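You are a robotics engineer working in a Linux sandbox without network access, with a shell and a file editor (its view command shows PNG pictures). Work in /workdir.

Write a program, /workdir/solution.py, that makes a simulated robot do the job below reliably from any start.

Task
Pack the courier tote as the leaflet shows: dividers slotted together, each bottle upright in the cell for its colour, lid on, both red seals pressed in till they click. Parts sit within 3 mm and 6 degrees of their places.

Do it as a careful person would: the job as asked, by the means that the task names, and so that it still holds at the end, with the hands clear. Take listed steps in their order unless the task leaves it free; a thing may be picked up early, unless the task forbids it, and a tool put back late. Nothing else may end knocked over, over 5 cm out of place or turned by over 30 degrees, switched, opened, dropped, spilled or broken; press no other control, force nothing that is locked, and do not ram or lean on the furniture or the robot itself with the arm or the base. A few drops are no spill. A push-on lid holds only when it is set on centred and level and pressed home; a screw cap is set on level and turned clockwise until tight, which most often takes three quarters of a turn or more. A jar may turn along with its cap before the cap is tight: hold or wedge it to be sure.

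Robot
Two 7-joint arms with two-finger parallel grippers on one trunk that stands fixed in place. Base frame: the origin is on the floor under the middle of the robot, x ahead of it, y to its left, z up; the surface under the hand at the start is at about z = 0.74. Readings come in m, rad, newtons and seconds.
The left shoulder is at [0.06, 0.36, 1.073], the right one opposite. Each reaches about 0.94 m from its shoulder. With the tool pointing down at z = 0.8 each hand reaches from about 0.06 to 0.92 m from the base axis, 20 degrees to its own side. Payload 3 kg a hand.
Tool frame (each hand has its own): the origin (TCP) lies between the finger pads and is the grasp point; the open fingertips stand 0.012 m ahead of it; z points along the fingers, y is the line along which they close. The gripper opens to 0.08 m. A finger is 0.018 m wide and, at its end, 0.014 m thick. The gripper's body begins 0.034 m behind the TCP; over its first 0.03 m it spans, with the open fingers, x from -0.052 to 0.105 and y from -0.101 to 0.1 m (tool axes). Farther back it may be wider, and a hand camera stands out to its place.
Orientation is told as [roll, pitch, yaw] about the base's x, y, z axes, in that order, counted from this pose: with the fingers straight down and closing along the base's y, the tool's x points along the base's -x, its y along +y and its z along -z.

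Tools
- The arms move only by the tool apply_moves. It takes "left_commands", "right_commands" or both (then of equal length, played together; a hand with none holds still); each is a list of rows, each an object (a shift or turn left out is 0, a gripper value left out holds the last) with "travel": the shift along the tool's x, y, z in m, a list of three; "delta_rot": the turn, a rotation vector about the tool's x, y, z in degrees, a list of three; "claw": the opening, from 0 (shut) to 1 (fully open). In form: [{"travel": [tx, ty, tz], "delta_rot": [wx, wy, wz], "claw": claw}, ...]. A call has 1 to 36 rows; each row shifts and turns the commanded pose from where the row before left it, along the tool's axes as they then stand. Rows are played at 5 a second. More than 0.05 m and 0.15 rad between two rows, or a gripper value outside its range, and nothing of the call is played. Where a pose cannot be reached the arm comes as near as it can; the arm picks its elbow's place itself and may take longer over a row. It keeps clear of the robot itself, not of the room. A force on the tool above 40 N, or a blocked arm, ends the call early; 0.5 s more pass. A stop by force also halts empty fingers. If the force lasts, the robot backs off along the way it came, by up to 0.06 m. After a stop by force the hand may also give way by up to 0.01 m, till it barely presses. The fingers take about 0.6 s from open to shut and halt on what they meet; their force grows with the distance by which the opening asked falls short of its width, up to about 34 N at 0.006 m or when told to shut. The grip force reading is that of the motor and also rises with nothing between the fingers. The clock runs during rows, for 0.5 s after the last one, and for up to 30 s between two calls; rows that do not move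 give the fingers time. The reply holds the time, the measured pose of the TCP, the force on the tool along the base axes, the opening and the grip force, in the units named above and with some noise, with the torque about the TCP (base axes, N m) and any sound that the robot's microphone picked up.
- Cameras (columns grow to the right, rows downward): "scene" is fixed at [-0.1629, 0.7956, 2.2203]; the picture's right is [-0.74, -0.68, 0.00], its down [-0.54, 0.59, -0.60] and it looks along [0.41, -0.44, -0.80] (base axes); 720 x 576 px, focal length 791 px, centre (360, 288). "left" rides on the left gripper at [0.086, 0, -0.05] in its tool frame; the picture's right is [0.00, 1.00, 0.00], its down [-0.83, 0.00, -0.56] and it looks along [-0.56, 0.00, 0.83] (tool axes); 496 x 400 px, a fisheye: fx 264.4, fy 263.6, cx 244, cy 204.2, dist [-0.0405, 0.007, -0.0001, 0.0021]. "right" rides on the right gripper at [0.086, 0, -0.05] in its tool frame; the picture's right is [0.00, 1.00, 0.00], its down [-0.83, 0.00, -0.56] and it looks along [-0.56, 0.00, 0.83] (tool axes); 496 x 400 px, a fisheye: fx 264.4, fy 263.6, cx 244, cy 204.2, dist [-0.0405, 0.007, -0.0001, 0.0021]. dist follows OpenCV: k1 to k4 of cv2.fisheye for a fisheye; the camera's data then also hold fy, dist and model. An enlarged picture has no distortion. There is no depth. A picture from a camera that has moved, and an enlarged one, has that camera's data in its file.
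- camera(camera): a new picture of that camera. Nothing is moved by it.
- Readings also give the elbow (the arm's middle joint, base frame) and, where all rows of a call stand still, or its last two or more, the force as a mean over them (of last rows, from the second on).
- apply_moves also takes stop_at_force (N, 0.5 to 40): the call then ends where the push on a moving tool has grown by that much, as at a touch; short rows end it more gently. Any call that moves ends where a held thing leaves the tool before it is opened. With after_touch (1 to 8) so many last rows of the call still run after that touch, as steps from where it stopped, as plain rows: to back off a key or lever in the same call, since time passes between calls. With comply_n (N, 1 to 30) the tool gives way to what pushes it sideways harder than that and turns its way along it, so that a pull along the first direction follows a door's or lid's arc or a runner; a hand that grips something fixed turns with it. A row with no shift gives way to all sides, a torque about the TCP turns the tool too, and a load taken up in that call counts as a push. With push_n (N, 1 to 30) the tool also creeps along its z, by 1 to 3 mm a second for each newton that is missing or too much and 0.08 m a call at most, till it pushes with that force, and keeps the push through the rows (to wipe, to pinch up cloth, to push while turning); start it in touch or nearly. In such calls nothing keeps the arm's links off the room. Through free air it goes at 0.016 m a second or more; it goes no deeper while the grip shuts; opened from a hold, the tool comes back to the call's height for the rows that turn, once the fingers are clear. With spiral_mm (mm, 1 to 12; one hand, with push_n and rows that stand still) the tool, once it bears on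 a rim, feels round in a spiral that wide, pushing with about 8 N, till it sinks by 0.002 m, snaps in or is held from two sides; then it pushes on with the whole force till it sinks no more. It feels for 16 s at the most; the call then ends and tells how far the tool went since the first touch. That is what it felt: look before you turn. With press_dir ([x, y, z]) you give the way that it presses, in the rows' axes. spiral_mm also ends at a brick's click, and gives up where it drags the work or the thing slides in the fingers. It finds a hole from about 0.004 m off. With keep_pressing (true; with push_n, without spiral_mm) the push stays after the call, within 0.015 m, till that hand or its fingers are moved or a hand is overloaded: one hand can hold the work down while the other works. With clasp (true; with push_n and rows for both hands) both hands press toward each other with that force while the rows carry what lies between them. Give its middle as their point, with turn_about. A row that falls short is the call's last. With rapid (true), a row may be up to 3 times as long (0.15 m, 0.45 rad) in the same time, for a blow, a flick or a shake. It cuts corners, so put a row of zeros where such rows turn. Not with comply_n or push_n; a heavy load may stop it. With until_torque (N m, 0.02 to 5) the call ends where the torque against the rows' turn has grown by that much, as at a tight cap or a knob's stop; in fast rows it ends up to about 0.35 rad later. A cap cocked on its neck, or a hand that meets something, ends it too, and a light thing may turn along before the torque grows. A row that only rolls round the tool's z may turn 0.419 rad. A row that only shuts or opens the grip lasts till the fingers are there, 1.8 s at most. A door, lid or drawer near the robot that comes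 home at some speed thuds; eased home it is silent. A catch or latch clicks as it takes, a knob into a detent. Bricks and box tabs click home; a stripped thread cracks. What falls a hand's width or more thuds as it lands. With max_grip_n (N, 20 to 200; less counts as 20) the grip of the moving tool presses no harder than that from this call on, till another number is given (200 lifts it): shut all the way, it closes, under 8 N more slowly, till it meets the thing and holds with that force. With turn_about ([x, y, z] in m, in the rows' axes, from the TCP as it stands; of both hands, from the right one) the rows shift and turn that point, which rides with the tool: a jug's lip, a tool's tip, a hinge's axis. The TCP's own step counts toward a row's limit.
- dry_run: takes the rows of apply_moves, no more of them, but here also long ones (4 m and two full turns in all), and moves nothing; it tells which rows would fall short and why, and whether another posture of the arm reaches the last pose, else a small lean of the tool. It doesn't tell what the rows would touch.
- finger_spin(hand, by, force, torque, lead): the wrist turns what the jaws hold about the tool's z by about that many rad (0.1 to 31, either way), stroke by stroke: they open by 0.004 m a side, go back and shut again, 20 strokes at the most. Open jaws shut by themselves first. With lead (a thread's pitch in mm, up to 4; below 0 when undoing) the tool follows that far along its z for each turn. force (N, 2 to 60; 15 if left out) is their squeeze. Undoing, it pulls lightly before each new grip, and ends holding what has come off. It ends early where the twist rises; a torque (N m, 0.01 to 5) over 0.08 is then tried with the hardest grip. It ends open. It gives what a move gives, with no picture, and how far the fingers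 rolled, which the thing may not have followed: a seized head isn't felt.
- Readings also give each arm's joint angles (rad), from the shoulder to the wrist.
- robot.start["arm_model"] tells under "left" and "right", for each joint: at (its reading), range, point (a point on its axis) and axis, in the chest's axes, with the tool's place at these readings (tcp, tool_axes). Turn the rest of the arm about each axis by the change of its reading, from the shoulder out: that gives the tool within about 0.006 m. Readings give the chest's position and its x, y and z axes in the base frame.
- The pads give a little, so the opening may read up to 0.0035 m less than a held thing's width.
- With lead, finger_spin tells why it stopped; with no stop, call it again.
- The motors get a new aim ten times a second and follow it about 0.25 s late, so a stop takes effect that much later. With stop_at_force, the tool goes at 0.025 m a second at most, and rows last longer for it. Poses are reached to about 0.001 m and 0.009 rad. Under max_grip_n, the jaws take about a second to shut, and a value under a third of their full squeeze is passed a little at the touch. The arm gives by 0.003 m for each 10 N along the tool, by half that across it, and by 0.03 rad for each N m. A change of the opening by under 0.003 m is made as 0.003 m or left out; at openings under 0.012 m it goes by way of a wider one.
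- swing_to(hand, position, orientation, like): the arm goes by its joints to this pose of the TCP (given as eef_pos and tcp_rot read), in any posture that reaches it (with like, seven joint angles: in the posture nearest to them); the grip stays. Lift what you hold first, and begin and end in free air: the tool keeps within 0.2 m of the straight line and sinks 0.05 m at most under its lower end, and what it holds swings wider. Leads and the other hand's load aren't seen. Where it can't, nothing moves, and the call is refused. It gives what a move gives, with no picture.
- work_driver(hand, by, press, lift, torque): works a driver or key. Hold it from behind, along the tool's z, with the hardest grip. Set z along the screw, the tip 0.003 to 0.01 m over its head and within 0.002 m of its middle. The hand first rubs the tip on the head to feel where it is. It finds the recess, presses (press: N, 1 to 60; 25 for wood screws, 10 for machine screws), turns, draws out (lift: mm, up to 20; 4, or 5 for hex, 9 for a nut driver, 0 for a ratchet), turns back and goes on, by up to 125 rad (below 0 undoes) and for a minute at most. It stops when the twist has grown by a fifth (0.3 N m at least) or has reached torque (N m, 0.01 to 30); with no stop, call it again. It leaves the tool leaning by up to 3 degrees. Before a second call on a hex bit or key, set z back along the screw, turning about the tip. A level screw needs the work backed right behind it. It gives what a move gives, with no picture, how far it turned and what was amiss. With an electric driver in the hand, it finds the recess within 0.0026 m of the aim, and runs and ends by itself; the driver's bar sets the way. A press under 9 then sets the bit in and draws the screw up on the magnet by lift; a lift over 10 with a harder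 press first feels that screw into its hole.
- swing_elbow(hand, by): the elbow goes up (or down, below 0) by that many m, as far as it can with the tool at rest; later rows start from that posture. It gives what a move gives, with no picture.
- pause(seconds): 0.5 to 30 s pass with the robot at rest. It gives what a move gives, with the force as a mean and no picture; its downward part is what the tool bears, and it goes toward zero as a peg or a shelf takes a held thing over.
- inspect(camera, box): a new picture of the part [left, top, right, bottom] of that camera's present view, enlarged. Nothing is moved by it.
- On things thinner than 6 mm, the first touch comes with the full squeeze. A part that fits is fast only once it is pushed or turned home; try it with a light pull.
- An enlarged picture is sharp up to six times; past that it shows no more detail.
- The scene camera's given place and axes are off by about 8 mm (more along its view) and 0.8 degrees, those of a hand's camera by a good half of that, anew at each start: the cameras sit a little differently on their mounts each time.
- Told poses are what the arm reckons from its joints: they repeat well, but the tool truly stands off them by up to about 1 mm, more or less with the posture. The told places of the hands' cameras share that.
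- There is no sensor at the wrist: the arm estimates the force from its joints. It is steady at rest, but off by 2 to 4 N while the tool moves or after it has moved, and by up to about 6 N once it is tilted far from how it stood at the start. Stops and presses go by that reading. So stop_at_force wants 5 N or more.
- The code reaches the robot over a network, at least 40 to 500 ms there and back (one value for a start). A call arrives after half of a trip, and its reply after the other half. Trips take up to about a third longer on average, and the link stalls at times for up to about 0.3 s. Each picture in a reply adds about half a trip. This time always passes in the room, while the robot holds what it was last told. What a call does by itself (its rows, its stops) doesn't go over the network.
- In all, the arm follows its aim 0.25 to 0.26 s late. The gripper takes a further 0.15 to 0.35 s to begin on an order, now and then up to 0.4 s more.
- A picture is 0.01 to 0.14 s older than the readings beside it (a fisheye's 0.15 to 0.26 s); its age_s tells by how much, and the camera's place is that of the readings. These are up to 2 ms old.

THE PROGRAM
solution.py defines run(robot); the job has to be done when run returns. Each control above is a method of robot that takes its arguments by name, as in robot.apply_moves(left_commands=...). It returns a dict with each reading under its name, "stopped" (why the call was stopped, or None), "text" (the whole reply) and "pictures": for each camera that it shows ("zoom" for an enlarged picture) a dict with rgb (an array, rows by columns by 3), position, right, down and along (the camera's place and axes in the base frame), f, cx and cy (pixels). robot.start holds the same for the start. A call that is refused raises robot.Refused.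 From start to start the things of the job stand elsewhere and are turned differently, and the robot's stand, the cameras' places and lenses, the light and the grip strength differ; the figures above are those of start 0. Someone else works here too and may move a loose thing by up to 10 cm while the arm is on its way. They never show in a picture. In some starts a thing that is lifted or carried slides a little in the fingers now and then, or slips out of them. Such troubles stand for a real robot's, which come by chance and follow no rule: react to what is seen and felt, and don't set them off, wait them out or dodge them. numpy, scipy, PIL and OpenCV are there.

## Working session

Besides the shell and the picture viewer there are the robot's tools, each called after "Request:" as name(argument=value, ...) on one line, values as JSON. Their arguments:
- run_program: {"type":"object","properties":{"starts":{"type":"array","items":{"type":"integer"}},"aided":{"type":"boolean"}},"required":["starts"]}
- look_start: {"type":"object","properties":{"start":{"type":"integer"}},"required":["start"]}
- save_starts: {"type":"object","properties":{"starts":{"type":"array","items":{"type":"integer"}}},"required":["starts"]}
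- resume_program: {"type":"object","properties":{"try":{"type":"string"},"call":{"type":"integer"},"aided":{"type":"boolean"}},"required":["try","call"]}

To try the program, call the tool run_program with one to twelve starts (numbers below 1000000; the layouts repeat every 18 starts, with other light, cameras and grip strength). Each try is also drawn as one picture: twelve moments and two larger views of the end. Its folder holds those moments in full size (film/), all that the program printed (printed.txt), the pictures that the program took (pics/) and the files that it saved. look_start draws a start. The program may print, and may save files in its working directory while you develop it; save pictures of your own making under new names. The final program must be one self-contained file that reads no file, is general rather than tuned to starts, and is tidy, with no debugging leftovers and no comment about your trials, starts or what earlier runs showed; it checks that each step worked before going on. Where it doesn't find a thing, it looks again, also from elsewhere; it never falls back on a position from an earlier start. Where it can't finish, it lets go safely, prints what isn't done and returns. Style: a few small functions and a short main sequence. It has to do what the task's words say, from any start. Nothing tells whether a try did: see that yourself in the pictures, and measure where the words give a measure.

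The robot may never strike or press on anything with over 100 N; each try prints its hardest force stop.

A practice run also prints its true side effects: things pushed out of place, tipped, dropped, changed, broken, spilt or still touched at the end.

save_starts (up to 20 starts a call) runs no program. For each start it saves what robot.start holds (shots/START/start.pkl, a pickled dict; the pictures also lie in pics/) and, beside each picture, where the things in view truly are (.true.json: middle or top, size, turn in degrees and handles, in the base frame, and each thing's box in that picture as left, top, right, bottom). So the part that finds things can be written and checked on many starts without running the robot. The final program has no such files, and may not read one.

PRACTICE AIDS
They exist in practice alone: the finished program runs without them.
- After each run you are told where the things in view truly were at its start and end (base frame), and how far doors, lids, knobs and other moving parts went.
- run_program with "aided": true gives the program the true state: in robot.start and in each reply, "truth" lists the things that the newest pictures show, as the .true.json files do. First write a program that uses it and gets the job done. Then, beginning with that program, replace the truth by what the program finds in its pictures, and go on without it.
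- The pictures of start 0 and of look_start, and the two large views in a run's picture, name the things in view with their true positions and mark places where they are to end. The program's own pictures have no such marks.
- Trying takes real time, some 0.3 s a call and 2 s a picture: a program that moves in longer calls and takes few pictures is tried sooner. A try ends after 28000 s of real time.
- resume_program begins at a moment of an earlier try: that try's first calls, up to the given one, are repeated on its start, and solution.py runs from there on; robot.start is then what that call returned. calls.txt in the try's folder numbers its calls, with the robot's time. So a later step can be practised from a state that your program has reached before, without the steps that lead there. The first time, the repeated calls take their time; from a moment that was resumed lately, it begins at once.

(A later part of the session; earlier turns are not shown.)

```bash
cd /workdir && cat src/a_model.py src/b_vision.py
```

```text
"""Packs the courier tote: dividers, bottles, lid and seals, guided by the hand cameras."""
from contextlib import suppress
from dataclasses import dataclass, field, replace
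from functools import lru_cache
from itertools import islice, product

import cv2
import numpy as np
from scipy.ndimage import correlate1d, map_coordinates, minimum_filter1d
from scipy.optimize import least_squares
from scipy.spatial import ConvexHull
from scipy.spatial.transform import Rotation

# ------------------------------------------------------------------ geometry

MM = 0.001
TABLE = 0.74
CRUISE = TABLE + 0.21
WORK_AREA = ((0.22, 1.04), (-0.66, 0.70))
DOWN = np.diag([-1.0, 1.0, -1.0, 1.0])


def frame(at=(0, 0, 0), yaw=0.0, pitch=0.0, roll=0.0):
    pose = np.eye(4)
    pose[:3, :3] = Rotation.from_euler("xyz", [roll, pitch, yaw], degrees=True).as_matrix()
    pose[:3, 3] = at
    return pose


def nudge(six):
    pose = np.eye(4)
    pose[:3, :3] = Rotation.from_rotvec(six[3:]).as_matrix()
    pose[:3, 3] = six[:3]
    return pose


def apply(pose, points):
    return np.asarray(points, float) @ pose[:3, :3].T + pose[:3, 3]


def heading(vector):
    return np.degrees(np.arctan2(vector[1], vector[0]))


def wrap(angle):
    return (angle + 180) % 360 - 180


def mm(*values):
    return np.array(values, float) * MM


def box(x, y, z):
    """Corners of a box, from its (low, high) limits in mm."""
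    return np.array(list(product(x, y, z)), float) * MM


def turned(*rings, sides=32):
    """Vertices of a solid of revolution about z, from (radius, height) pairs in mm."""
    angle = np.linspace(0, 2 * np.pi, sides, endpoint=False)
    return np.vstack([np.c_[r * np.cos(angle), r * np.sin(angle), np.full(sides, z)]
                      for r, z in rings]) * MM


# ------------------------------------------------------------------ the parts

@dataclass(eq=False)
class Shape:
    """A part as convex pieces, with what is needed to find it from above."""
    name: str
    colour: str
    pieces: list                # those that show its colour
    solid: list = None          # those that the hand has to keep off, if they differ
    screens: list = ()          # pieces of another colour that may hide some of it
    heights: tuple = ()         # mm over the table at which its plan shows its colour
    plan: list = None           # the pieces that make up this plan, if not all
    symmetry: int = 360         # degrees after which it looks the same; 0 if round
    grid: float = 4 * MM
    rest: np.ndarray = field(default_factory=frame)


ON_TABLE = (30 * MM, 30 * MM, 0, 0, 0, 0.3)
UNTURNED = (10 * MM, 10 * MM, 10 * MM, 0, 0, 0)
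ASKEW = (30 * MM, 30 * MM, 15 * MM, 0.3, 0.3, 0.3)


@dataclass(eq=False)
class Thing:
    shape: Shape
    pose: np.ndarray
    seen: float = 0.0           # share of its outline that the pictures confirm
    spread: tuple = ON_TABLE    # how far a fit may shift it along and turn it about the base's axes

    @property
    def at(self):
        return self.pose[:3, 3]

    @property
    def yaw(self):
        return heading((self.pose @ np.linalg.inv(self.shape.rest))[:3, 0])

    @property
    def middle(self):
        corners = self.corners()
        return (corners.min(0) + corners.max(0)) / 2

    def corners(self):
        return apply(self.pose, np.vstack(self.shape.pieces))


RIM, FLOOR, PITCH, HOLE_X = 98, 4, 50, 113
TABS = [box((101 * end, 124 * end), (-14.8, 14.8), (RIM - 5, RIM)) for end in (1, -1)]
WALLS = ([box((-101, 101), (48.5 * side, 51 * side), (0, RIM)) for side in (1, -1)]
         + [box((98.5 * end, 101 * end), (-51, 51), (0, RIM)) for end in (1, -1)])
TOTE = Shape("tote", "blue", [box((-101, 101), (-51, 51), (0, RIM))] + TABS, WALLS + TABS,
             heights=(3, RIM), plan=[0], symmetry=180)
LID_LIP, LID_TOP, HANDLE_TOP = 6, 9, 27
LID = Shape("lid", "light", [box((-124, 124), (-51, 51), (LID_LIP + 1, LID_TOP)),
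                             box((-35, 35), (-7, 7), (LID_TOP, HANDLE_TOP))],
            heights=(LID_TOP,), symmetry=180)
RACK_SLOTS, RACK_FLOOR, DIVIDER_HEIGHT = (66, 22, -22, -66), 5, 60
RACK = Shape("rack", "dark", [box((-88.5, 88.5), (-55, 55), (0, 20)), box((-88.5, 29.5), (-95.5, -55), (0, 26))],
             screens=[box((slot - 3, slot + 3), (-half, half), (RACK_FLOOR, RACK_FLOOR + DIVIDER_HEIGHT))
                      for slot, half in zip(RACK_SLOTS, (98, 48, 48, 48))], heights=(12,))
LONG_DIVIDER = Shape("long divider", "wood", [box((-97, 97), (-1.5, 1.5), (0, DIVIDER_HEIGHT))], symmetry=180)
SHORT_DIVIDER = Shape("short divider", "wood", [box((-47, 47), (-1.5, 1.5), (0, DIVIDER_HEIGHT))], symmetry=180)
BOTTLE_HEIGHT = 87
BOTTLE_PIECES = [turned((19, 40), (19, 56), (9, 68)), turned((11, 69), (11, 86), (10, BOTTLE_HEIGHT))]
BACK_ROW = ("pink", "purple", "orange", "green")    # from the left; the front row is its reverse
CELLS = [(colour, frame(mm((1.5 - k) * PITCH, y, FLOOR)))
         for y, row in ((-PITCH / 2, BACK_ROW), (PITCH / 2, BACK_ROW[::-1])) for k, colour in enumerate(row)]
BOTTLES = {colour: Shape(colour + " bottle", colour, BOTTLE_PIECES, heights=(50, 68, 86), plan=[1],
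                         symmetry=0, grid=2 * MM) for colour in BACK_ROW}
CAPS = {colour: replace(bottle, colour="lit " + colour, pieces=[turned((10.65, BOTTLE_HEIGHT))], plan=None,
                        heights=(FLOOR + BOTTLE_HEIGHT,), rest=frame(mm(0, 0, FLOOR)))
        for colour, bottle in BOTTLES.items()}      # all that shows well of a bottle in the tote
FALLEN = {colour: replace(bottle, pieces=BOTTLE_PIECES + [turned((18, 0), (19, 1), (19, 11))],
                          screens=[turned((19, 12), (19, 39))], solid=[turned((19, 0), (19, 56), (11, BOTTLE_HEIGHT))],
                          heights=(19,), plan=None, symmetry=360, rest=frame(mm(44, 0, 19), pitch=-90))
          for colour, bottle in BOTTLES.items()}
SEAL_TIP = 28
SEAL = Shape("seal", "red", [turned((8, -8), (8, 8)), turned((2.5, -8), (2.5, -23), (0.9, -SEAL_TIP))],
             heights=(8,), grid=1.5 * MM, rest=frame(mm(0, 0, 8), pitch=-90))

# ------------------------------------------------------------------ pictures

# log(R/G) and log(B/G) of each colour, counted from those of the table's wood
TINTS = [("wood", 0, 0), ("grey", -0.17, 0.3), ("grey", -0.33, 0.45), ("blue", -0.7, 1.0), ("blue", -0.22, 0.64),
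         ("red", 0.85, 0.15), ("green", -0.9, -0.22), ("orange", 0.38, -0.58), ("purple", 0.23, 1.08),
         ("purple", 0.1, 0.76), ("pink", 0.3, 0.53)]
SHEEN = {"orange": "wood", "red": "pink"}       # what a colour may look like where it mirrors the light


def hand_pieces(opening):
    """The hand as boxes in the tool frame: fingers first, then body, camera and wrist."""
    gap = opening / MM / 2
    fingers = [box(x, (side * (gap + a), side * (gap + b)), z) for side in (1, -1)
               for x, (a, b), z in [((-9, 9), (0, 14.5), (-8, 12)), ((-10, 10), (8, 20), (-14, -8)),
                                    ((-10.5, 10.5), (11, 26), (-36, -14))]]
    return fingers + [box((-23, 23), (-103, 103), (-70, -34)), box((-30, 30), (-105, 105), (-125, -70)),
                      box((-53, -23), (-50, 50), (-85, -44)), box((-45, 45), (-45, 90), (-200, -110)),
                      box((30, 112), (-15, 15), (-100, -47))]


class View:
    """A hand camera's picture, with its colours sorted and its lens model."""

    def __init__(self, picture, arm):
        self.lens, self.arm = picture, arm
        self.told = np.eye(4)
        axes = np.array([picture["right"], picture["down"], picture["along"]]).T
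        self.told[:3, :3], self.told[:3, 3] = Rotation.from_matrix(axes).as_matrix(), picture["position"]
        self.tool = arm.tool()
        rgb = picture["rgb"].astype(np.float32)
        self.linear = (rgb / 255) ** 2.2
        soft = cv2.GaussianBlur(rgb, (0, 0), 0.8) + 4
        self.tint = np.log(soft[..., [0, 2]] / soft[..., 1:2])
        self.level = soft.max(2)
        self.hidden = np.zeros(self.level.shape, np.uint8)
        self.hide(self.tool, hand_pieces(arm.opening())[:6])
        if arm.wood is None:
            arm.wood = np.median(self.tint[self._woodlike()], axis=0)
        self.kind = np.argmin([((self.tint - arm.wood - np.float32(t[1:])) ** 2).sum(2) for t in TINTS], axis=0)

    def _woodlike(self):
        red, blue = self.tint[..., 0], self.tint[..., 1]
        return (red > 0) & (red < 0.45) & (blue < -0.13) & (blue > -0.75) & (self.level > 40)

    def _tinted(self, colour):
        return np.array([tint[0] == colour for tint in TINTS])[self.kind]

    def hide(self, pose, pieces):
        """Marks what lies behind those pieces as not to be seen."""
        for piece in pieces:
            hull = cv2.convexHull(np.int32(np.clip(self.project(apply(pose, piece)), -9000, 9000)))
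            cv2.fillConvexPoly(self.hidden, hull, 1)
        self.masks = {}

    def local(self, points, mount=None):
        camera = self.told @ nudge(self.arm.mount if mount is None else mount)
        return (points - camera[:3, 3]) @ camera[:3, :3]

    def project(self, points, mount=None):
        local, lens = self.local(points, mount), self.lens
        if "dist" in lens:
            radius = np.hypot(local[..., 0], local[..., 1]) + 1e-9
            angle = np.arctan2(radius, local[..., 2])
            scale = angle * np.polyval([*lens["dist"][::-1], 1], np.minimum(angle, 1.4) ** 2) / radius
        else:
            scale = 1 / np.maximum(local[..., 2], 1e-3)
        focal = [lens["f"], lens.get("fy", lens["f"])]
        return local[..., :2] * scale[..., None] * focal + [lens["cx"] - 0.5, lens["cy"] - 0.5]

    def mask(self, colour):
        """1 where the picture has that colour, 0 where it has another, NaN where the hand hides it."""
        how, _, plain = colour.rpartition(" ")
        if how == "glossy":
            return np.maximum(self.mask(plain), self.mask(SHEEN.get(plain, plain)))
        if how == "lit":
            level = self.level * self.mask("glossy " + plain)
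            brightest = cv2.dilate(np.nan_to_num(level), np.ones((int(self.lens["f"] / 20) | 1,) * 2))
            return np.clip((level / (brightest + 1) - 0.74) / 0.14, 0, 1)
        if colour not in self.masks:
            wood = self.level[self._tinted("wood")]
            level = self.level / (np.median(wood) if wood.size > 2000 else 120)
            shade = {"light": level > 0.5, "dark": level < 1.0, "blue": level < 0.5}.get(colour, False)
            found = self._tinted(colour) | self._tinted("grey") & shade
            self.masks[colour] = np.where(self.hidden, np.nan, found).astype(np.float32)
        return self.masks[colour]

    def sample(self, image, points):
        u, v = np.moveaxis(np.float32(self.project(points)), -1, 0)
        return cv2.remap(image, u, v, cv2.INTER_LINEAR, borderValue=np.nan)


# ------------------------------------------------------------------ fitting outlines

def outline(view, thing):
    """Points along the thing's silhouette (its own frame), their pixels and outward normals."""
    flats = [view.local(apply(thing.pose, piece)) for piece in [*thing.shape.pieces, *thing.shape.screens]]
    flats = [np.float32(1000 * p[:, :2] / np.maximum(p[:, 2:], 5 * MM)) for p in flats]
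    hulls = [cv2.convexHull(flat, returnPoints=False)[:, 0] for flat in flats]
    points, tangents = [], []
    for k, (piece, hull) in enumerate(zip(thing.shape.pieces, hulls)):
        others = [flats[j][hulls[j]] for j in range(len(hulls)) if j != k]
        loop = piece[np.r_[hull, hull[0]]]
        lengths = np.linalg.norm(np.diff(view.project(apply(thing.pose, loop)), axis=0), axis=1)
        count = int(np.clip(lengths.sum() / 5, 32, 300))
        marks = np.interp((np.arange(count) + 0.5) / count * lengths.sum(), np.r_[0, lengths.cumsum()], range(len(loop)))
        edges = np.minimum(marks.astype(int), len(hull) - 1)
        sides = np.diff(loop, axis=0)[edges]
        along = loop[edges] + (marks - edges)[:, None] * sides
        for point, side, (x, y, z) in zip(along, sides, view.local(apply(thing.pose, along))):
            if z > 5 * MM and all(cv2.pointPolygonTest(other, (1000 * x / z, 1000 * y / z), True)
                                  < -2000 / view.lens["f"] for other in others):
                points.append(point)
                tangents.append(side)
    points, tangents = np.reshape(points, (-1, 3)), np.reshape(tangents, (-1, 3))
    pixels = view.project(apply(thing.pose, points))
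    step = view.project(apply(thing.pose, points + 1e-3 * tangents)) - pixels
    step /= np.linalg.norm(step, axis=1, keepdims=True) + 1e-12
    return points, pixels, np.c_[step[:, 1], -step[:, 0]]


def profiles(image, pixels, normals, offsets, **how):
    at = pixels[:, None] + offsets[..., None] * normals[:, None]
    return map_coordinates(image, [at[..., 1], at[..., 0]], order=1, **how)


def find_edges(view, mask, pixels, normals, reach):
    """How far along each normal the colour ends, to a fraction of a pixel, and where it does."""
    offsets = np.arange(-reach - 3, reach + 3.1, 0.5)
    inside = profiles(mask, pixels, normals, offsets[None], cval=np.nan)
    drop = np.nan_to_num(correlate1d(inside, np.r_[np.ones(4), 0, 0, 0, -np.ones(4)] / 4))[:, 6:-6]
    offsets = offsets[6:-6]
    best = (correlate1d(drop, [0.25, 0.5, 0.25]) - 0.25 * np.abs(offsets) / reach).argmax(1)
    shift, window = offsets[best], np.arange(-3, 3.1, 0.25)
    for _ in range(2):
        colour = np.stack([profiles(view.linear[..., c], pixels, normals, shift[:, None] + window,
                                    mode="nearest") for c in range(3)], axis=-1)
        outer = colour[:, -3:].mean(1, keepdims=True)
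        contrast = colour[:, :3].mean(1, keepdims=True) - outer
        share = ((colour - outer) * contrast).sum(2) / ((contrast ** 2).sum(2) + 1e-12)
        shift = shift + np.clip(4.25 * (np.clip(share[:, 4:-4], -0.2, 1.2).mean(1) - 0.5), -1.5, 1.5)
    return shift, drop[np.arange(len(best)), best] > 0.65


def match_edges(view, thing, reach):
    """Pairs the outline with the picture's edges, up to reach (m) away; tells what share of it fits."""
    points, pixels, normals = outline(view, thing)
    mask = view.mask(thing.shape.colour)
    scale = view.lens["f"] / max(np.linalg.norm(view.local(thing.middle)), 0.05)
    shift, found = find_edges(view, mask, pixels, normals, np.clip(round(reach * scale), 2, 60))
    close = found & (np.abs(shift) < max(1.3, 0.47 * reach * scale))
    shown = np.isfinite(profiles(mask, pixels, normals, np.array([[-3, 3]]), cval=np.nan)).all(1)
    targets = pixels + shift[:, None] * normals
    return ((view, points[found], targets[found], normals[found]),
            close.sum() / max(shown.sum(), 0.6 * len(points), 1))


SURE = 0.5                      # share of its outline from which a thing counts as seen
MOUNT_ERROR = np.array([5 * MM] * 3 + [0.008] * 3)


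def fit(thing, views, reach=10 * MM, calibrate=False):
    """Moves the thing until its outline lies on the edges in the views.

    With calibrate, the place of the views' camera on its hand is found as well.
    """
    about = frame(thing.middle)
    start, arm = np.linalg.inv(about) @ thing.pose, views[0].arm
    spread = np.r_[thing.spread, MOUNT_ERROR * calibrate]
    if thing.shape.symmetry == 0:
        spread[5] = 0
    free = spread > 0
    value = np.r_[np.zeros(6), arm.mount][free] / spread[free]

    def unpack(value):
        full = np.zeros(12)
        full[free] = value * spread[free]
        return about @ nudge(full[:6]) @ start, full[6:] if calibrate else None

    def misses(value, matches):
        pose, mount = unpack(value)
        return np.concatenate([((view.project(apply(pose, points), mount) - targets) * normals).sum(1)
                               for view, points, targets, normals in matches] + [0.5 * value])

    for share, softness in ((1, 4.0), (0.6, 2.0), (0.3, 1.0), (0.12, 0.5)):
        matches = [match_edges(view, thing, reach * share)[0] for view in views]
        value = least_squares(misses, value, args=(matches,), loss="cauchy", f_scale=softness,
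                              max_nfev=30).x
        thing.pose, mount = unpack(value)
        if calibrate:
            arm.mount = mount
    thing.seen = np.mean(sorted(match_edges(view, thing, 1.5 * MM)[1] for view in views)[-2:])
    return thing


# ------------------------------------------------------------------ finding things

def template(shape, yaw):
    """Weights that reward the shape's colour inside its plan and punish it just outside."""
    pose = frame(yaw=yaw) @ shape.rest
    plan = [apply(pose, shape.pieces[k])[:, :2] / shape.grid for k in shape.plan or range(len(shape.pieces))]
    half = int(np.abs(np.vstack(plan)).max()) + 6
    inside = np.zeros((2 * half + 1,) * 2, np.uint8)
    for points in plan:
        cv2.fillConvexPoly(inside, cv2.convexHull(np.int32((points + half) * 16)), 1, shift=4)
    ring = cv2.dilate(inside, np.ones((9, 9))) - cv2.dilate(inside, np.ones((3, 3)))
    return np.float32(inside / inside.sum() - ring / ring.sum())


def plan_of(view, shape, lift=0):
    """A grid over the table, and where on it the view shows the shape's colour at the shape's heights."""
    x, y = np.meshgrid(*[np.arange(low, high, shape.grid) for low, high in WORK_AREA])
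    mask = view.mask(shape.colour)
    layers = [view.sample(mask, np.dstack([x, y, np.full(x.shape, TABLE + (lift + h) * MM)]))
              for h in shape.heights]
    return x, y, np.nan_to_num(np.min(layers, axis=0))


def spots(view, shape):
    """The places of all patches of the shape's colour."""
    x, y, plan = plan_of(view, shape)
    count, labels = cv2.connectedComponents(np.uint8(plan > 0.5))
    return [np.array([x[labels == k].mean(), y[labels == k].mean(), TABLE + shape.heights[0] * MM])
            for k in range(1, count) if (labels == k).sum() > 8]


def guesses(view, shape, count, lift):
    """Rough poses at which the view shows the shape's plan in its colour, best first."""
    x, y, plan = plan_of(view, shape, lift)
    left, top, width, height = cv2.boundingRect(np.uint8(plan > 0.5))
    x, y, plan = (grid[max(top - 9, 0):top + height + 9, max(left - 9, 0):left + width + 9] for grid in (x, y, plan))
    yaws = np.arange(0, shape.symmetry or 1, 4 if shape.grid > 3 * MM else 15)
    scores = np.array([cv2.filter2D(plan, -1, template(shape, yaw), borderType=cv2.BORDER_CONSTANT)
                       for yaw in yaws])
    best, apart = scores.max(0), np.ptp(np.vstack(shape.pieces), axis=0)[:2].max() * 0.6
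    for _ in range(count):
        cell = np.unravel_index(best.argmax(), best.shape)
        if best[cell] < 0.3:
            return
        at = (x[cell], y[cell], TABLE + lift * MM)
        yield Thing(shape, frame(at, yaws[scores[:, cell[0], cell[1]].argmax()]) @ shape.rest)
        best[np.hypot(x - at[0], y - at[1]) < max(apart, 0.02)] = 0


def distinct(things, apart):
    kept = []
    for thing in sorted(things, key=lambda t: -t.seen):
        if all(np.linalg.norm((thing.middle - other.middle)[:2]) > apart for other in kept):
            kept.append(thing)
    return kept


def detect(views, shape, count=1, lift=0, spread=ON_TABLE):
    """The things of that shape, about lift mm over the table, whose outline the views confirm; best seen first."""
    found = [fit(replace(guess, spread=spread), [view]) for view in views
             for guess in guesses(view, shape, count + 1, lift)]
    found = [fit(thing, views, 4 * MM) for thing in distinct(found, 0.015)[:count + 3]]
    return distinct([thing for thing in found if thing.seen > SURE], 0.03)[:count]
```

```bash
cd /workdir && cat src/c_arm.py src/d_bench.py
```

```text
# ------------------------------------------------------------------ the arms

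class Trouble(Exception):
    """A step did not go as planned."""


@dataclass
class Pose:
    """Where a TCP is. At yaw 0 the camera is on the robot's side; a positive pitch raises it."""
    at: np.ndarray
    yaw: float = 0.0
    pitch: float = 0.0
    roll: float = 0.0

    @staticmethod
    def of(tool):
        roll, pitch, yaw = Rotation.from_matrix((tool @ DOWN)[:3, :3]).as_euler("xyz", degrees=True)
        return Pose(tool[:3, 3].copy(), yaw, pitch, roll)

    def tool(self):
        return frame(self.at, self.yaw, self.pitch, self.roll) @ DOWN

    def up(self, by):
        return Pose(self.at + np.array([0, 0, by]), self.yaw, self.pitch, self.roll)

    def at_least(self, height):
        return self.up(max(0.0, height - self.at[2]))

    def numbers(self):
        return np.r_[self.at, self.yaw, self.pitch, self.roll]


def rows_through(poses, step, turn=8.0):
    """Rows that lead along straight lines from the first pose through the others."""
    rows, last = [], poses[0].tool()
    for a, b in zip(poses, poses[1:]):
        change = b.numbers() - a.numbers()
        count = np.ceil(max(np.linalg.norm(change[:3]) / step, np.linalg.norm(change[3:]) / turn))
        for share in np.arange(1, count + 1) / max(count, 1):
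            numbers = a.numbers() + share * change
            tool = Pose(numbers[:3], *numbers[3:]).tool()
            delta, last = np.linalg.inv(last) @ tool, tool
            rows.append({"travel": delta[:3, 3].tolist(),
                         "delta_rot": Rotation.from_matrix(delta[:3, :3]).as_rotvec(degrees=True).tolist()})
    return rows


def via_cruise(start, goal):
    return [start.at_least(CRUISE), goal.at_least(CRUISE), goal]


class Arm:
    CAMERA = mm(86, 0, -50)
    STRETCH, YAW_RANGE = (0.22, 0.714), 148

    def __init__(self, robot, name):
        self.robot, self.name, self.reading = robot, name, robot.start
        self.side = 1 if name == "left" else -1
        self.shoulder = np.add(robot.start["arm_model"][name]["point"][0], robot.start["chest position"])
        self.mount, self.wood = np.zeros(6), None
        self.other, self.parked, self.still = None, False, True

    def read(self, what):
        return self.reading[f"{self.name}_{what}"]

    def opening(self):
        return self.read("gripper_width")

    def pose(self):
        roll, pitch, yaw = np.degrees(self.read("tcp_rot"))
        return self.unwound(Pose(np.array(self.read("eef_pos")), yaw, pitch, roll))

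    def tool(self):
        return self.pose().tool()

    def wrist(self, pose):
        """The wrist's centre at that pose, the two ends of its housing and a point of the forearm."""
        along = pose.tool()[:3, 2]
        flange = pose.at - 0.207 * along
        inward = np.cross(along, np.cross(self.shoulder - flange, along))
        inward /= np.linalg.norm(inward)
        centre, across = flange + 0.088 * inward, 0.075 * np.cross(along, inward)
        return np.array([centre, centre + across, centre - across, centre + 0.12 * (self.shoulder - centre)])

    def stretch(self, pose):
        return np.linalg.norm(self.wrist(pose)[0] - self.shoulder)

    def middle_yaw(self, at):
        """The yaw at which the last joint is half way between its stops."""
        return heading(at - self.shoulder) - 45 * self.side

    def unwound(self, pose):
        middle = self.middle_yaw(pose.at)
        return Pose(pose.at, middle + wrap(pose.yaw - middle), pose.pitch, pose.roll)

    def reaches(self, pose):
        return (self.STRETCH[0] < self.stretch(pose) < self.STRETCH[1]
                and abs(pose.yaw - self.middle_yaw(pose.at)) < self.YAW_RANGE)

    def strain(self, pose):
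        """Grows as the pose nears the bounds of what the arm can do."""
        stretch, twist = self.stretch(pose), abs(pose.yaw - self.middle_yaw(pose.at))
        return max(0.0, stretch - 0.66, 0.36 - stretch) / 0.05 + max(0.0, twist - 60) / 200

    def wound_up(self):
        return (np.abs(self.read("joint angles")[0:5:2]) > (1.9, 1.9, 2.3)).any()

    def can_follow(self, poses):
        self.other.park()
        rows = rows_through([self.pose()] + poses, 0.4, 40)
        try:
            text = self.robot.dry_run(**{f"{self.name}_commands": rows or [{}]})["text"]
        except self.robot.Refused:
            return False
        return "would fall short" not in text

    def play(self, rows, **options):
        """Plays the rows; tells whether something stopped them."""
        self.parked = self.still = False
        for first in range(0, len(rows), 36):
            self.reading = self.robot.apply_moves(**{f"{self.name}_commands": rows[first:first + 36]},
                                                  **options)
            if "left the tool" in (self.reading["stopped"] or ""):
                raise Trouble("the part slipped out of the fingers")
            if self.reading["stopped"]:
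                return True
        return False

    def move(self, *poses, step=45 * MM, opening=None, **options):
        """Moves through the poses; tells whether something stopped it."""
        rows = rows_through([self.pose(), *poses], step) + [{}]
        if opening is not None:
            rows[0] = dict(rows[0], claw=min(1.0, opening / 0.08))
        return self.play(rows, **options)

    def feel(self, goal, force=7.0, step=5 * MM):
        """Moves toward the goal until it touches something; tells whether it did."""
        touched = self.move(goal, step=step, stop_at_force=force)
        if "out of reach" in self.reading["text"] and np.linalg.norm(self.pose().at - goal.at) > 2 * MM:
            raise Trouble(f"the {self.name} arm fell short")
        return touched

    def swing(self, goal):
        """Goes to the goal by the joints, into a posture like the one that the arm began in."""
        self.parked = self.still = False
        self.reading = self.robot.swing_to(hand=self.name, position=goal.at.tolist(),
                                           orientation=np.radians([goal.roll, goal.pitch, wrap(goal.yaw)]).tolist(),
                                           like=self.robot.start[f"{self.name}_joint angles"])
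        note('swung', self.name, self.read("joint angles"))

    def misses(self, goal):
        return np.linalg.norm(self.pose().at - goal.at) > 0.02

    def travel(self, goal):
        """Goes to the goal over everything that stands on the table; starts afresh if the joints wind up."""
        self.other.park()
        stopped = self.move(*via_cruise(self.pose(), goal))
        note('joints', self.name, np.round(self.read("joint angles"), 1).tolist())
        if not stopped and (self.wound_up() or self.misses(goal)):
            self.park()
            self.swing(goal.at_least(TABLE + 0.27))
            stopped = self.move(goal)
        if stopped or self.misses(goal):
            raise Trouble(f"the {self.name} arm did not get to its place")

    def park(self):
        aside = Pose(np.array([0.40, 0.6 * self.side, TABLE + 0.3]))
        if not self.parked and not self.move(*via_cruise(self.pose(), aside)) and self.wound_up():
            self.swing(aside)
        self.parked = True

    def grip(self, opening):
        self.play([{"claw": min(1.0, opening / 0.08)}])

    def look(self, points=None, margin=15 * MM):
        """A picture of everything, or an enlarged one of those points."""
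        if not self.still:
            self.reading, self.still = self.robot.pause(seconds=0.6), True
        if points is None:
            return View(self.robot.camera(camera=self.name)["pictures"][self.name], self)
        local = apply(np.linalg.inv(self.tool() @ frame(self.CAMERA, 90) @ frame(roll=-34.2)), points)
        radius = np.hypot(local[:, 0], local[:, 1]) + 1e-9
        lens = self.robot.start["pictures"][self.name]
        pixels = local[:, :2] * (0.98 * lens["f"] * np.arctan2(radius, local[:, 2]) / radius)[:, None]
        pad = lens["f"] * margin / np.linalg.norm(local, axis=1).min()
        size = np.array(lens["rgb"].shape[1::-1])
        low = np.clip(pixels.min(0) + [lens["cx"], lens["cy"]] - pad, 0, size - 40)
        high = np.clip(pixels.max(0) + [lens["cx"], lens["cy"]] + pad, low + 40, size)
        reply = self.robot.inspect(camera=self.name, box=[*map(float, low), *map(float, high)])
        return View(reply["pictures"]["zoom"], self)

    def viewpoint(self, target, yaw, height, pitch=0.0, off_axis=10):
        """A pose from which the camera, that high over the target, sees it so many degrees above its axis."""
        for lean in sorted(range(-40, 41, 5), key=lambda lean: abs(lean - pitch)):
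            ahead = height * np.tan(np.radians(34 - off_axis - lean))
            camera = apply(frame(target, yaw), [-ahead, 0, height])
            pose = self.unwound(Pose(camera - apply(frame(yaw=yaw, pitch=lean) @ DOWN, self.CAMERA), yaw, lean))
            if self.reaches(pose) and 0.26 < self.stretch(pose) < 0.69:
                return pose
        return None

# ------------------------------------------------------------------ what stands where

SURVEY = {"right": [(0.52, -0.3), (0.78, -0.3), (0.52, -0.02)], "left": [(0.52, 0.3), (0.78, 0.34), (0.76, 0.06)]}
MAP_STEP = 4 * MM
MAP_X, MAP_Y = np.meshgrid(*[np.arange(low, high, MAP_STEP) for low, high in WORK_AREA])


@lru_cache
def hand_points(opening):
    """Points on the hand's skin (tool frame), and the margin that each stands for."""
    points, margins = [], []
    for k, piece in enumerate(hand_pieces(opening)):
        low, high, step = piece.min(0), piece.max(0), (4 if k < 6 else 9) * MM
        cloud = np.array(list(product(*[np.linspace(a, b, int((b - a) / step) + 2) for a, b in zip(low, high)])))
        points.append(cloud[(np.isclose(cloud, low) | np.isclose(cloud, high)).any(1)])
        margins.append(np.full(len(points[-1]), 0 if k < 6 else 3 * MM))
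    return np.vstack(points), np.concatenate(margins)


def columns(thing):
    """Each solid piece of the thing as its top and the half-planes that bound its plan."""
    for piece in thing.shape.solid or thing.shape.pieces:
        points = apply(thing.pose, piece)
        yield points[:, 2].max(), ConvexHull(points[:, :2]).equations


def gaps(thing, points):
    """How far those points lie outside the thing's plan."""
    return np.min([(points[:, :2] @ sides[:, :2].T + sides[:, 2]).max(1) for _, sides in columns(thing)], axis=0)


def racked(rack, slot):
    shape = LONG_DIVIDER if slot == RACK_SLOTS[0] else SHORT_DIVIDER
    return Thing(shape, rack.pose @ frame(mm(slot, 0, RACK_FLOOR), 90))


class Bench:
    """What is known about the table and the parts on it."""

    def __init__(self, robot):
        self.left, self.right = self.arms = Arm(robot, "left"), Arm(robot, "right")
        self.left.other, self.right.other = self.right, self.left
        self.tote, self.loose, self.slots = None, [], list(RACK_SLOTS)
        self.seats = []             # the packed parts, posed in the tote's frame
        self.plan = None            # the plan that was chosen last
        self.held = None            # the plan for the part that is in a hand
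        self.failures = []          # the arms and poses at which plans went wrong
        self.calibrated = self.surveyed = False
        self.back, self.room = np.full(len(MAP_Y), WORK_AREA[0][1]), None

    def of(self, shape):
        return [thing for thing in self.loose if thing.shape is shape]

    def packed(self, *shapes):
        return [replace(part, pose=self.tote.pose @ part.pose) for part in self.seats
                if part.shape in shapes or not shapes]

    def pack(self, shape, seat):
        self.seats.append(Thing(shape, seat))
        at = self.packed()[-1].at
        self.loose = [thing for thing in self.loose if np.linalg.norm(thing.at - at) > 0.02]

    def note_failure(self):
        plan, self.plan, self.surveyed = self.plan, None, False
        if plan and (plan is not self.held or plan.holds()):
            self.failures.append((plan.arm, plan.pose(plan.goal if plan is self.held else plan.start)))

    def failures_at(self, arm, pose):
        changes = [pose.numbers() - where.numbers() for who, where in self.failures if who is arm]
        return sum(np.linalg.norm(change[:3]) < 0.02 and np.linalg.norm(change[3:]) < 20 for change in changes)

    def arm_over(self, at):
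        """The arm that is best placed to work straight down on that point, and its pose there."""
        options = [(arm, Pose(at, arm.middle_yaw(at) + 45 * arm.side)) for arm in self.arms]
        return min(options, key=lambda o: max(o[0].stretch(o[1]), 0.66) + 0.02 * o[0].parked)

    def survey(self, yaw):
        views, zooms = self.overview(yaw)
        self.find_tote(views)
        if not self.calibrated:
            self.calibrate(views)
        self.take_stock(views)
        self.map_table(views)
        self.loose += self.search([[zoom] for zoom in zooms], 2, (SEAL, 0), (SEAL, 20), (SEAL, 101))
        self.surveyed = True

    def overview(self, yaw):
        """Views from over each part of the table, and enlarged ones of whatever might be a seal."""
        views, zooms, spotted = [], [], []
        for arm in self.arms[::-1]:
            poses = [arm.viewpoint(np.array([x, y, TABLE]), yaw * arm.side, 0.4, 10) for x, y in SURVEY[arm.name]]
            if self.seats:
                poses.append(arm.viewpoint(self.tote.at, yaw * arm.side, 0.36, 0, 26))
            for pose in filter(None, poses):
                arm.travel(pose)
                if arm.opening() < 0.07:
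                    arm.grip(0.08)
                views.append(arm.look())
                zooms += [arm.look([spot], 35 * MM) for spot in self.red_spots(views[-1], spotted)]
        return views, zooms

    @staticmethod
    def red_spots(view, spotted):
        """The view's red patches, each only as long as it hasn't been enlarged from two sides."""
        for spot in spots(view, SEAL):
            if np.linalg.norm(view.local(spot)) < 0.6 and sum(np.linalg.norm(spot - s) < 0.03 for s in spotted) < 2:
                spotted.append(spot)
                yield spot

    def find_tote(self, views):
        """Finds the tote, by its lid once that is on; its x axis points to the left at first and keeps its sense."""
        if not self.calibrated:
            found = [tote for view in views for tote in detect([view], TOTE, spread=(0.03, 0.03, 0.01, 0, 0, 0.3))]
        elif self.packed(LID):
            found = detect(views, LID, lift=RIM - LID_LIP)
        else:
            found = detect(views, TOTE) + [fit(replace(self.tote), views)]
        best = max(found, key=lambda thing: thing.seen, default=None)
        if best is None or best.seen < SURE:
            raise Trouble("the tote is not to be seen")
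        former = self.tote.yaw if self.calibrated else 90
        self.tote = Thing(TOTE, frame([*best.at[:2], TABLE], former + wrap(2 * (best.yaw - former)) / 2))

    def calibrate(self, views):
        """Finds, by the tote, how each camera sits on its hand."""
        top = self.tote.at + mm(0, 0, RIM)
        for arm in self.arms[::-1]:
            arm.mount, close = np.zeros(6), []
            for turn, height, pitch in ((100, 0.23, 0), (35, 0.3, 15), (-35, 0.2, 0), (-100, 0.25, 0), (0, 0.22, -20)):
                pose = arm.viewpoint(top, arm.middle_yaw(top) + turn * arm.side, height, pitch)
                if pose:
                    arm.travel(pose)
                    close.append(arm.look(self.tote.corners()))
            fit(self.tote, close, calibrate=True)
            fit(self.tote, close + [view for view in views if view.arm is arm], 4 * MM, calibrate=True)
            if min(match_edges(view, self.tote, 1.5 * MM)[1] for view in close) < SURE:
                raise Trouble("the views of the tote do not agree")
        self.calibrated = True

    def search(self, groups, count, *haunts):
        """The loose parts of a kind that there are so many of, from groups of views that are read together.

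        Each haunt is a shape and a height (mm) at which such a part may rest, the likeliest first.
        """
        packed, found = self.packed(haunts[0][0]), []
        for shape, lift in haunts:
            if len(found) + len(packed) < count:
                found += [thing for views in groups
                          for thing in detect(views, shape, count, lift, ASKEW if lift else ON_TABLE)
                          if all(gaps(thing, other.middle[None])[0] > 8 * MM for other in found)
                          and all(np.linalg.norm((thing.middle - part.middle)[:2]) > 0.02 for part in packed)
                          and thing.middle[0] < np.interp(thing.middle[1], MAP_Y[:, 0], self.back) + 0.02]
                found = distinct(found, 0.03)
        return found[:count - len(packed)]

    def take_stock(self, views):
        """Lists the larger parts that are still to be packed, also those that have fallen somewhere."""
        self.loose = self.search([views], 1, (RACK, 0))
        self.loose += [racked(rack, slot) for rack in self.of(RACK) for slot in self.slots]
        self.loose += self.search([views], 1, (LID, 0), (LID, 10), (LID, 95), (LID, 50))
        for colour, bottle in BOTTLES.items():
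            fallen = [(FALLEN[colour], lift) for lift in (0, 15, 70, 95, 40)]
            self.loose += self.search([views], 2, (bottle, 0), fallen[0], (CAPS[colour], 0), *fallen[1:])
            for thing in self.of(bottle) + self.of(CAPS[colour]):
                inside = (np.abs(apply(np.linalg.inv(self.tote.pose), thing.at)[:2]) < mm(101, 51)).all()
                thing.shape, thing.at[2] = bottle, TABLE + FLOOR * MM * inside

    def map_table(self, views):
        """Maps the leaflets' foot line, and the distance to anything unknown."""
        table = np.dstack([MAP_X, MAP_Y, np.full(MAP_X.shape, TABLE)])
        known = np.uint8(np.any([view.sample(view.mask("wood"), table) > 0.9 for view in views], axis=0))
        for thing in self.loose + [self.tote]:
            cells = (thing.corners()[:, :2] - [MAP_X[0, 0], MAP_Y[0, 0]]) / MAP_STEP
            plan = cv2.fillConvexPoly(np.zeros_like(known), cv2.convexHull(np.int32(cells)), 1)
            known |= cv2.dilate(plan, np.ones((5, 5)))
        hidden = cv2.blur(np.float32(known == 0), (26, 1), anchor=(0, 0)) > 0.9
        self.back = minimum_filter1d(np.where(hidden & (MAP_X > 0.7), MAP_X, WORK_AREA[0][1]).min(1), 9)
        self.room = cv2.distanceTransform(known, cv2.DIST_L2, 3) * MAP_STEP

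    def room_at(self, points, without=None):
        """How far those points of the table are from anything that stands on it."""
        cells = (points[:, :2] - [MAP_X[0, 0], MAP_Y[0, 0]]) / MAP_STEP
        return np.min([map_coordinates(self.room, cells.T[::-1], order=0)]
                      + [gaps(thing, points) for thing in self.loose + [self.tote] if thing is not without], axis=0)

    def free_places(self):
        """Places on the table with nothing around them, the roomiest first."""
        x, y = MAP_X[::12, ::12].ravel(), MAP_Y[::12, ::12].ravel()
        room = self.room_at(np.c_[x, y])
        rating = np.minimum(room, 0.15) - 0.25 * np.hypot(x - 0.55, y)
        return [np.array([x[k], y[k], TABLE]) for k in np.argsort(-rating) if room[k] > 0.06 and x[k] > 0.38]

    def clearance(self, arm, pose, hand, obstacles):
        """How far the hand at that pose, and on its way down to it, stays from everything."""
        points = np.vstack([apply(pose.tool(), hand[0]), arm.wrist(pose)])
        margins = np.r_[hand[1], [57 * MM] * 4]
        heights = points[:, 2] - margins
        if heights.min() < TABLE + 0.9 * MM:
            return -1.0
        leaning = np.interp(points[:, 1], MAP_Y[:, 0], self.back) + 0.6 * (heights - TABLE)
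        least = (leaning - points[:, 0] - margins).min()
        for top, sides in obstacles:
            low = heights < top + 1.5 * MM
            if low.any():
                least = min(least, ((points[low, :2] @ sides[:, :2].T + sides[:, 2]).max(1) - margins[low]).min())
        return least


# ------------------------------------------------------------------ choosing a grasp

@dataclass(eq=False)
class Hold:
    """A way to hold a part: the tool in the part's frame, and the openings that go with it."""
    tool: np.ndarray
    width: float
    spare: float                # added to the width on the way to the part
    slack: float                # added to it to let go
    cost: float = 0.0


@dataclass
class Plan:
    arm: Arm
    thing: Thing
    hold: Hold
    start: np.ndarray           # the part's pose, or one that looks the same
    goal: np.ndarray
    score: float
    guide: Thing = None         # what the part stands in, and is found by

    def pose(self, part):
        return self.arm.unwound(Pose.of(part @ self.hold.tool))

    def holds(self):
        return 0.6 * self.hold.width - MM < self.arm.opening() < self.hold.width + 4 * MM


def alike(pose, symmetry):
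    return [pose @ frame(yaw=yaw) for yaw in range(0, 360, symmetry or 15)]


def standing(thing, pose):
    """The poses in which the thing would rest just as in that one."""
    return alike(pose, thing.shape.symmetry) if pose[2, 2] > 0.9 else [pose]


def best_pose(bench, arm, hold, parts, hand, obstacles, enough):
    """Of those poses of a part, the one at which the arm has most room and ease, with its score."""
    rated = []
    for part in parts:
        pose = arm.unwound(Pose.of(part @ hold.tool))
        if arm.reaches(pose) and arm.reaches(pose.at_least(CRUISE)):
            room = bench.clearance(arm, pose, hand, obstacles)
            cost = arm.strain(pose) + bench.failures_at(arm, pose) ** 2
            if room > 0.15 * enough:
                rated.append((2 * np.sqrt(min(room / enough, 1.0)) + 10 * min(room, 0.02) - cost, part))
    return max(rated, key=lambda pair: pair[0], default=None)


def plans(bench, thing, holds, goals, enough=12 * MM):
    """The ways to bring the thing to one of the goals, best first."""
    others = [other for other in bench.loose + bench.packed() + [bench.tote] if other is not thing]
    obstacles = [column for other in others for column in columns(other)]
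    starts = standing(thing, thing.pose)
    found = []
    for hold in holds:
        hands = hand_points(hold.width + hold.spare), hand_points(hold.width + hold.slack)
        for arm in bench.arms:
            start = best_pose(bench, arm, hold, starts, hands[0], obstacles, max(enough, hold.spare - 2 * MM))
            goal = start and best_pose(bench, arm, hold, goals, hands[1], obstacles, enough)
            if goal:
                found.append(Plan(arm, thing, hold, start[1], goal[1], start[0] + goal[0] - hold.cost - 0.3 * arm.parked))
    return sorted(found, key=lambda plan: -plan.score)


def holding(at, yaw=0.0, pitch=0.0, shift=(0, 0, 0)):
    """The tool in a part's frame, turned about that point and then shifted along its own axes (mm)."""
    return Pose(mm(*at), yaw, pitch).tool() @ frame(mm(*shift))


def pinching(height, yaw, pitch):
    """The tool with its pads over a part's middle and their lowest corner that high (mm)."""
    half = 9 * (np.cos(np.radians(pitch)) + abs(np.sin(np.radians(pitch))))
    return holding((0, 0, height + half), yaw, pitch, (0, 0, -3))


DIVIDER_HOLDS = [Hold(holding((0, 0, DIVIDER_HEIGHT - 3)), 3 * MM, 18 * MM, 12 * MM)]
BOTTLE_HOLDS = [Hold(holding((0, 0, BOTTLE_HEIGHT - 6), 0, pitch, (off, 0, -8)), 22 * MM, 14 * MM, 2 * MM,
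                     abs(pitch) / 20 + abs(off) / 15) for pitch in (0, -10, 10, -18, 20) for off in (0, -5, 5)]
CELL_HOLDS = [replace(hold, spare=4 * MM) for hold in BOTTLE_HOLDS]
FALLEN_HOLDS = [Hold(np.linalg.inv(FALLEN["pink"].rest) @ holding((-36, 0, 19), 180, pitch, (0, 0, -3)), 22 * MM,
                     spare * MM, 10 * MM, abs(pitch - 45) / 20 - spare / 30) for pitch in (35, 45, 55) for spare in (6, 14)]
FALLEN_LIFTS = [Hold(np.linalg.inv(FALLEN["pink"].rest) @ holding((middle, 0, 19), yaw + skew, pitch, (0, 0, -3)),
                     (width + abs(skew) / 2.5) * MM, spare * MM, 8 * MM, (abs(pitch) + abs(skew) - spare) / 30)
                for middle, width in ((0, 38), (25, 38), (-35, 22)) for yaw in (0, 180) for pitch in (-20, 0, 20, 40)
                for skew, spare in ((0, 5), (0, 14), (-22, 6), (22, 6))]
LID_HOLDS = [Hold(pinching(LID_TOP + 2, yaw, pitch), width * MM, 10 * MM, 10 * MM, abs(pitch) / 25 + yaw / 200)
             for yaw, width in ((0, 14), (90, 70)) for pitch in (-12, -6, 0, 4, 8, 12, 18, 23, 27, 32)]
SEAL_HOLDS = [Hold(np.linalg.inv(SEAL.rest) @ pinching(1.5, 180, pitch), 16 * MM, 12 * MM, 10 * MM,
                   abs(pitch - 42) / 15) for pitch in (36, 42)]
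SEAL_LIFTS = [Hold(np.linalg.inv(SEAL.rest) @ frame(mm(middle, 0, 0)) @ pinching(1.5, yaw + skew, pitch),
                   width * MM, 12 * MM, 10 * MM, abs(pitch) / 30 + abs(skew) / 30 + middle / 10)
              for yaws, middle, width, skews in (((0, 180), 0, 16, (0, -15, 15)), ((0, 180), 0, 22, (-30, 30, -45, 45)),
                                                 ((90, 270), 10, 36, (0, -15, 15)))
              for yaw in yaws for skew in skews for pitch in (-18, -9, 0, 15, 30, 42)]
```

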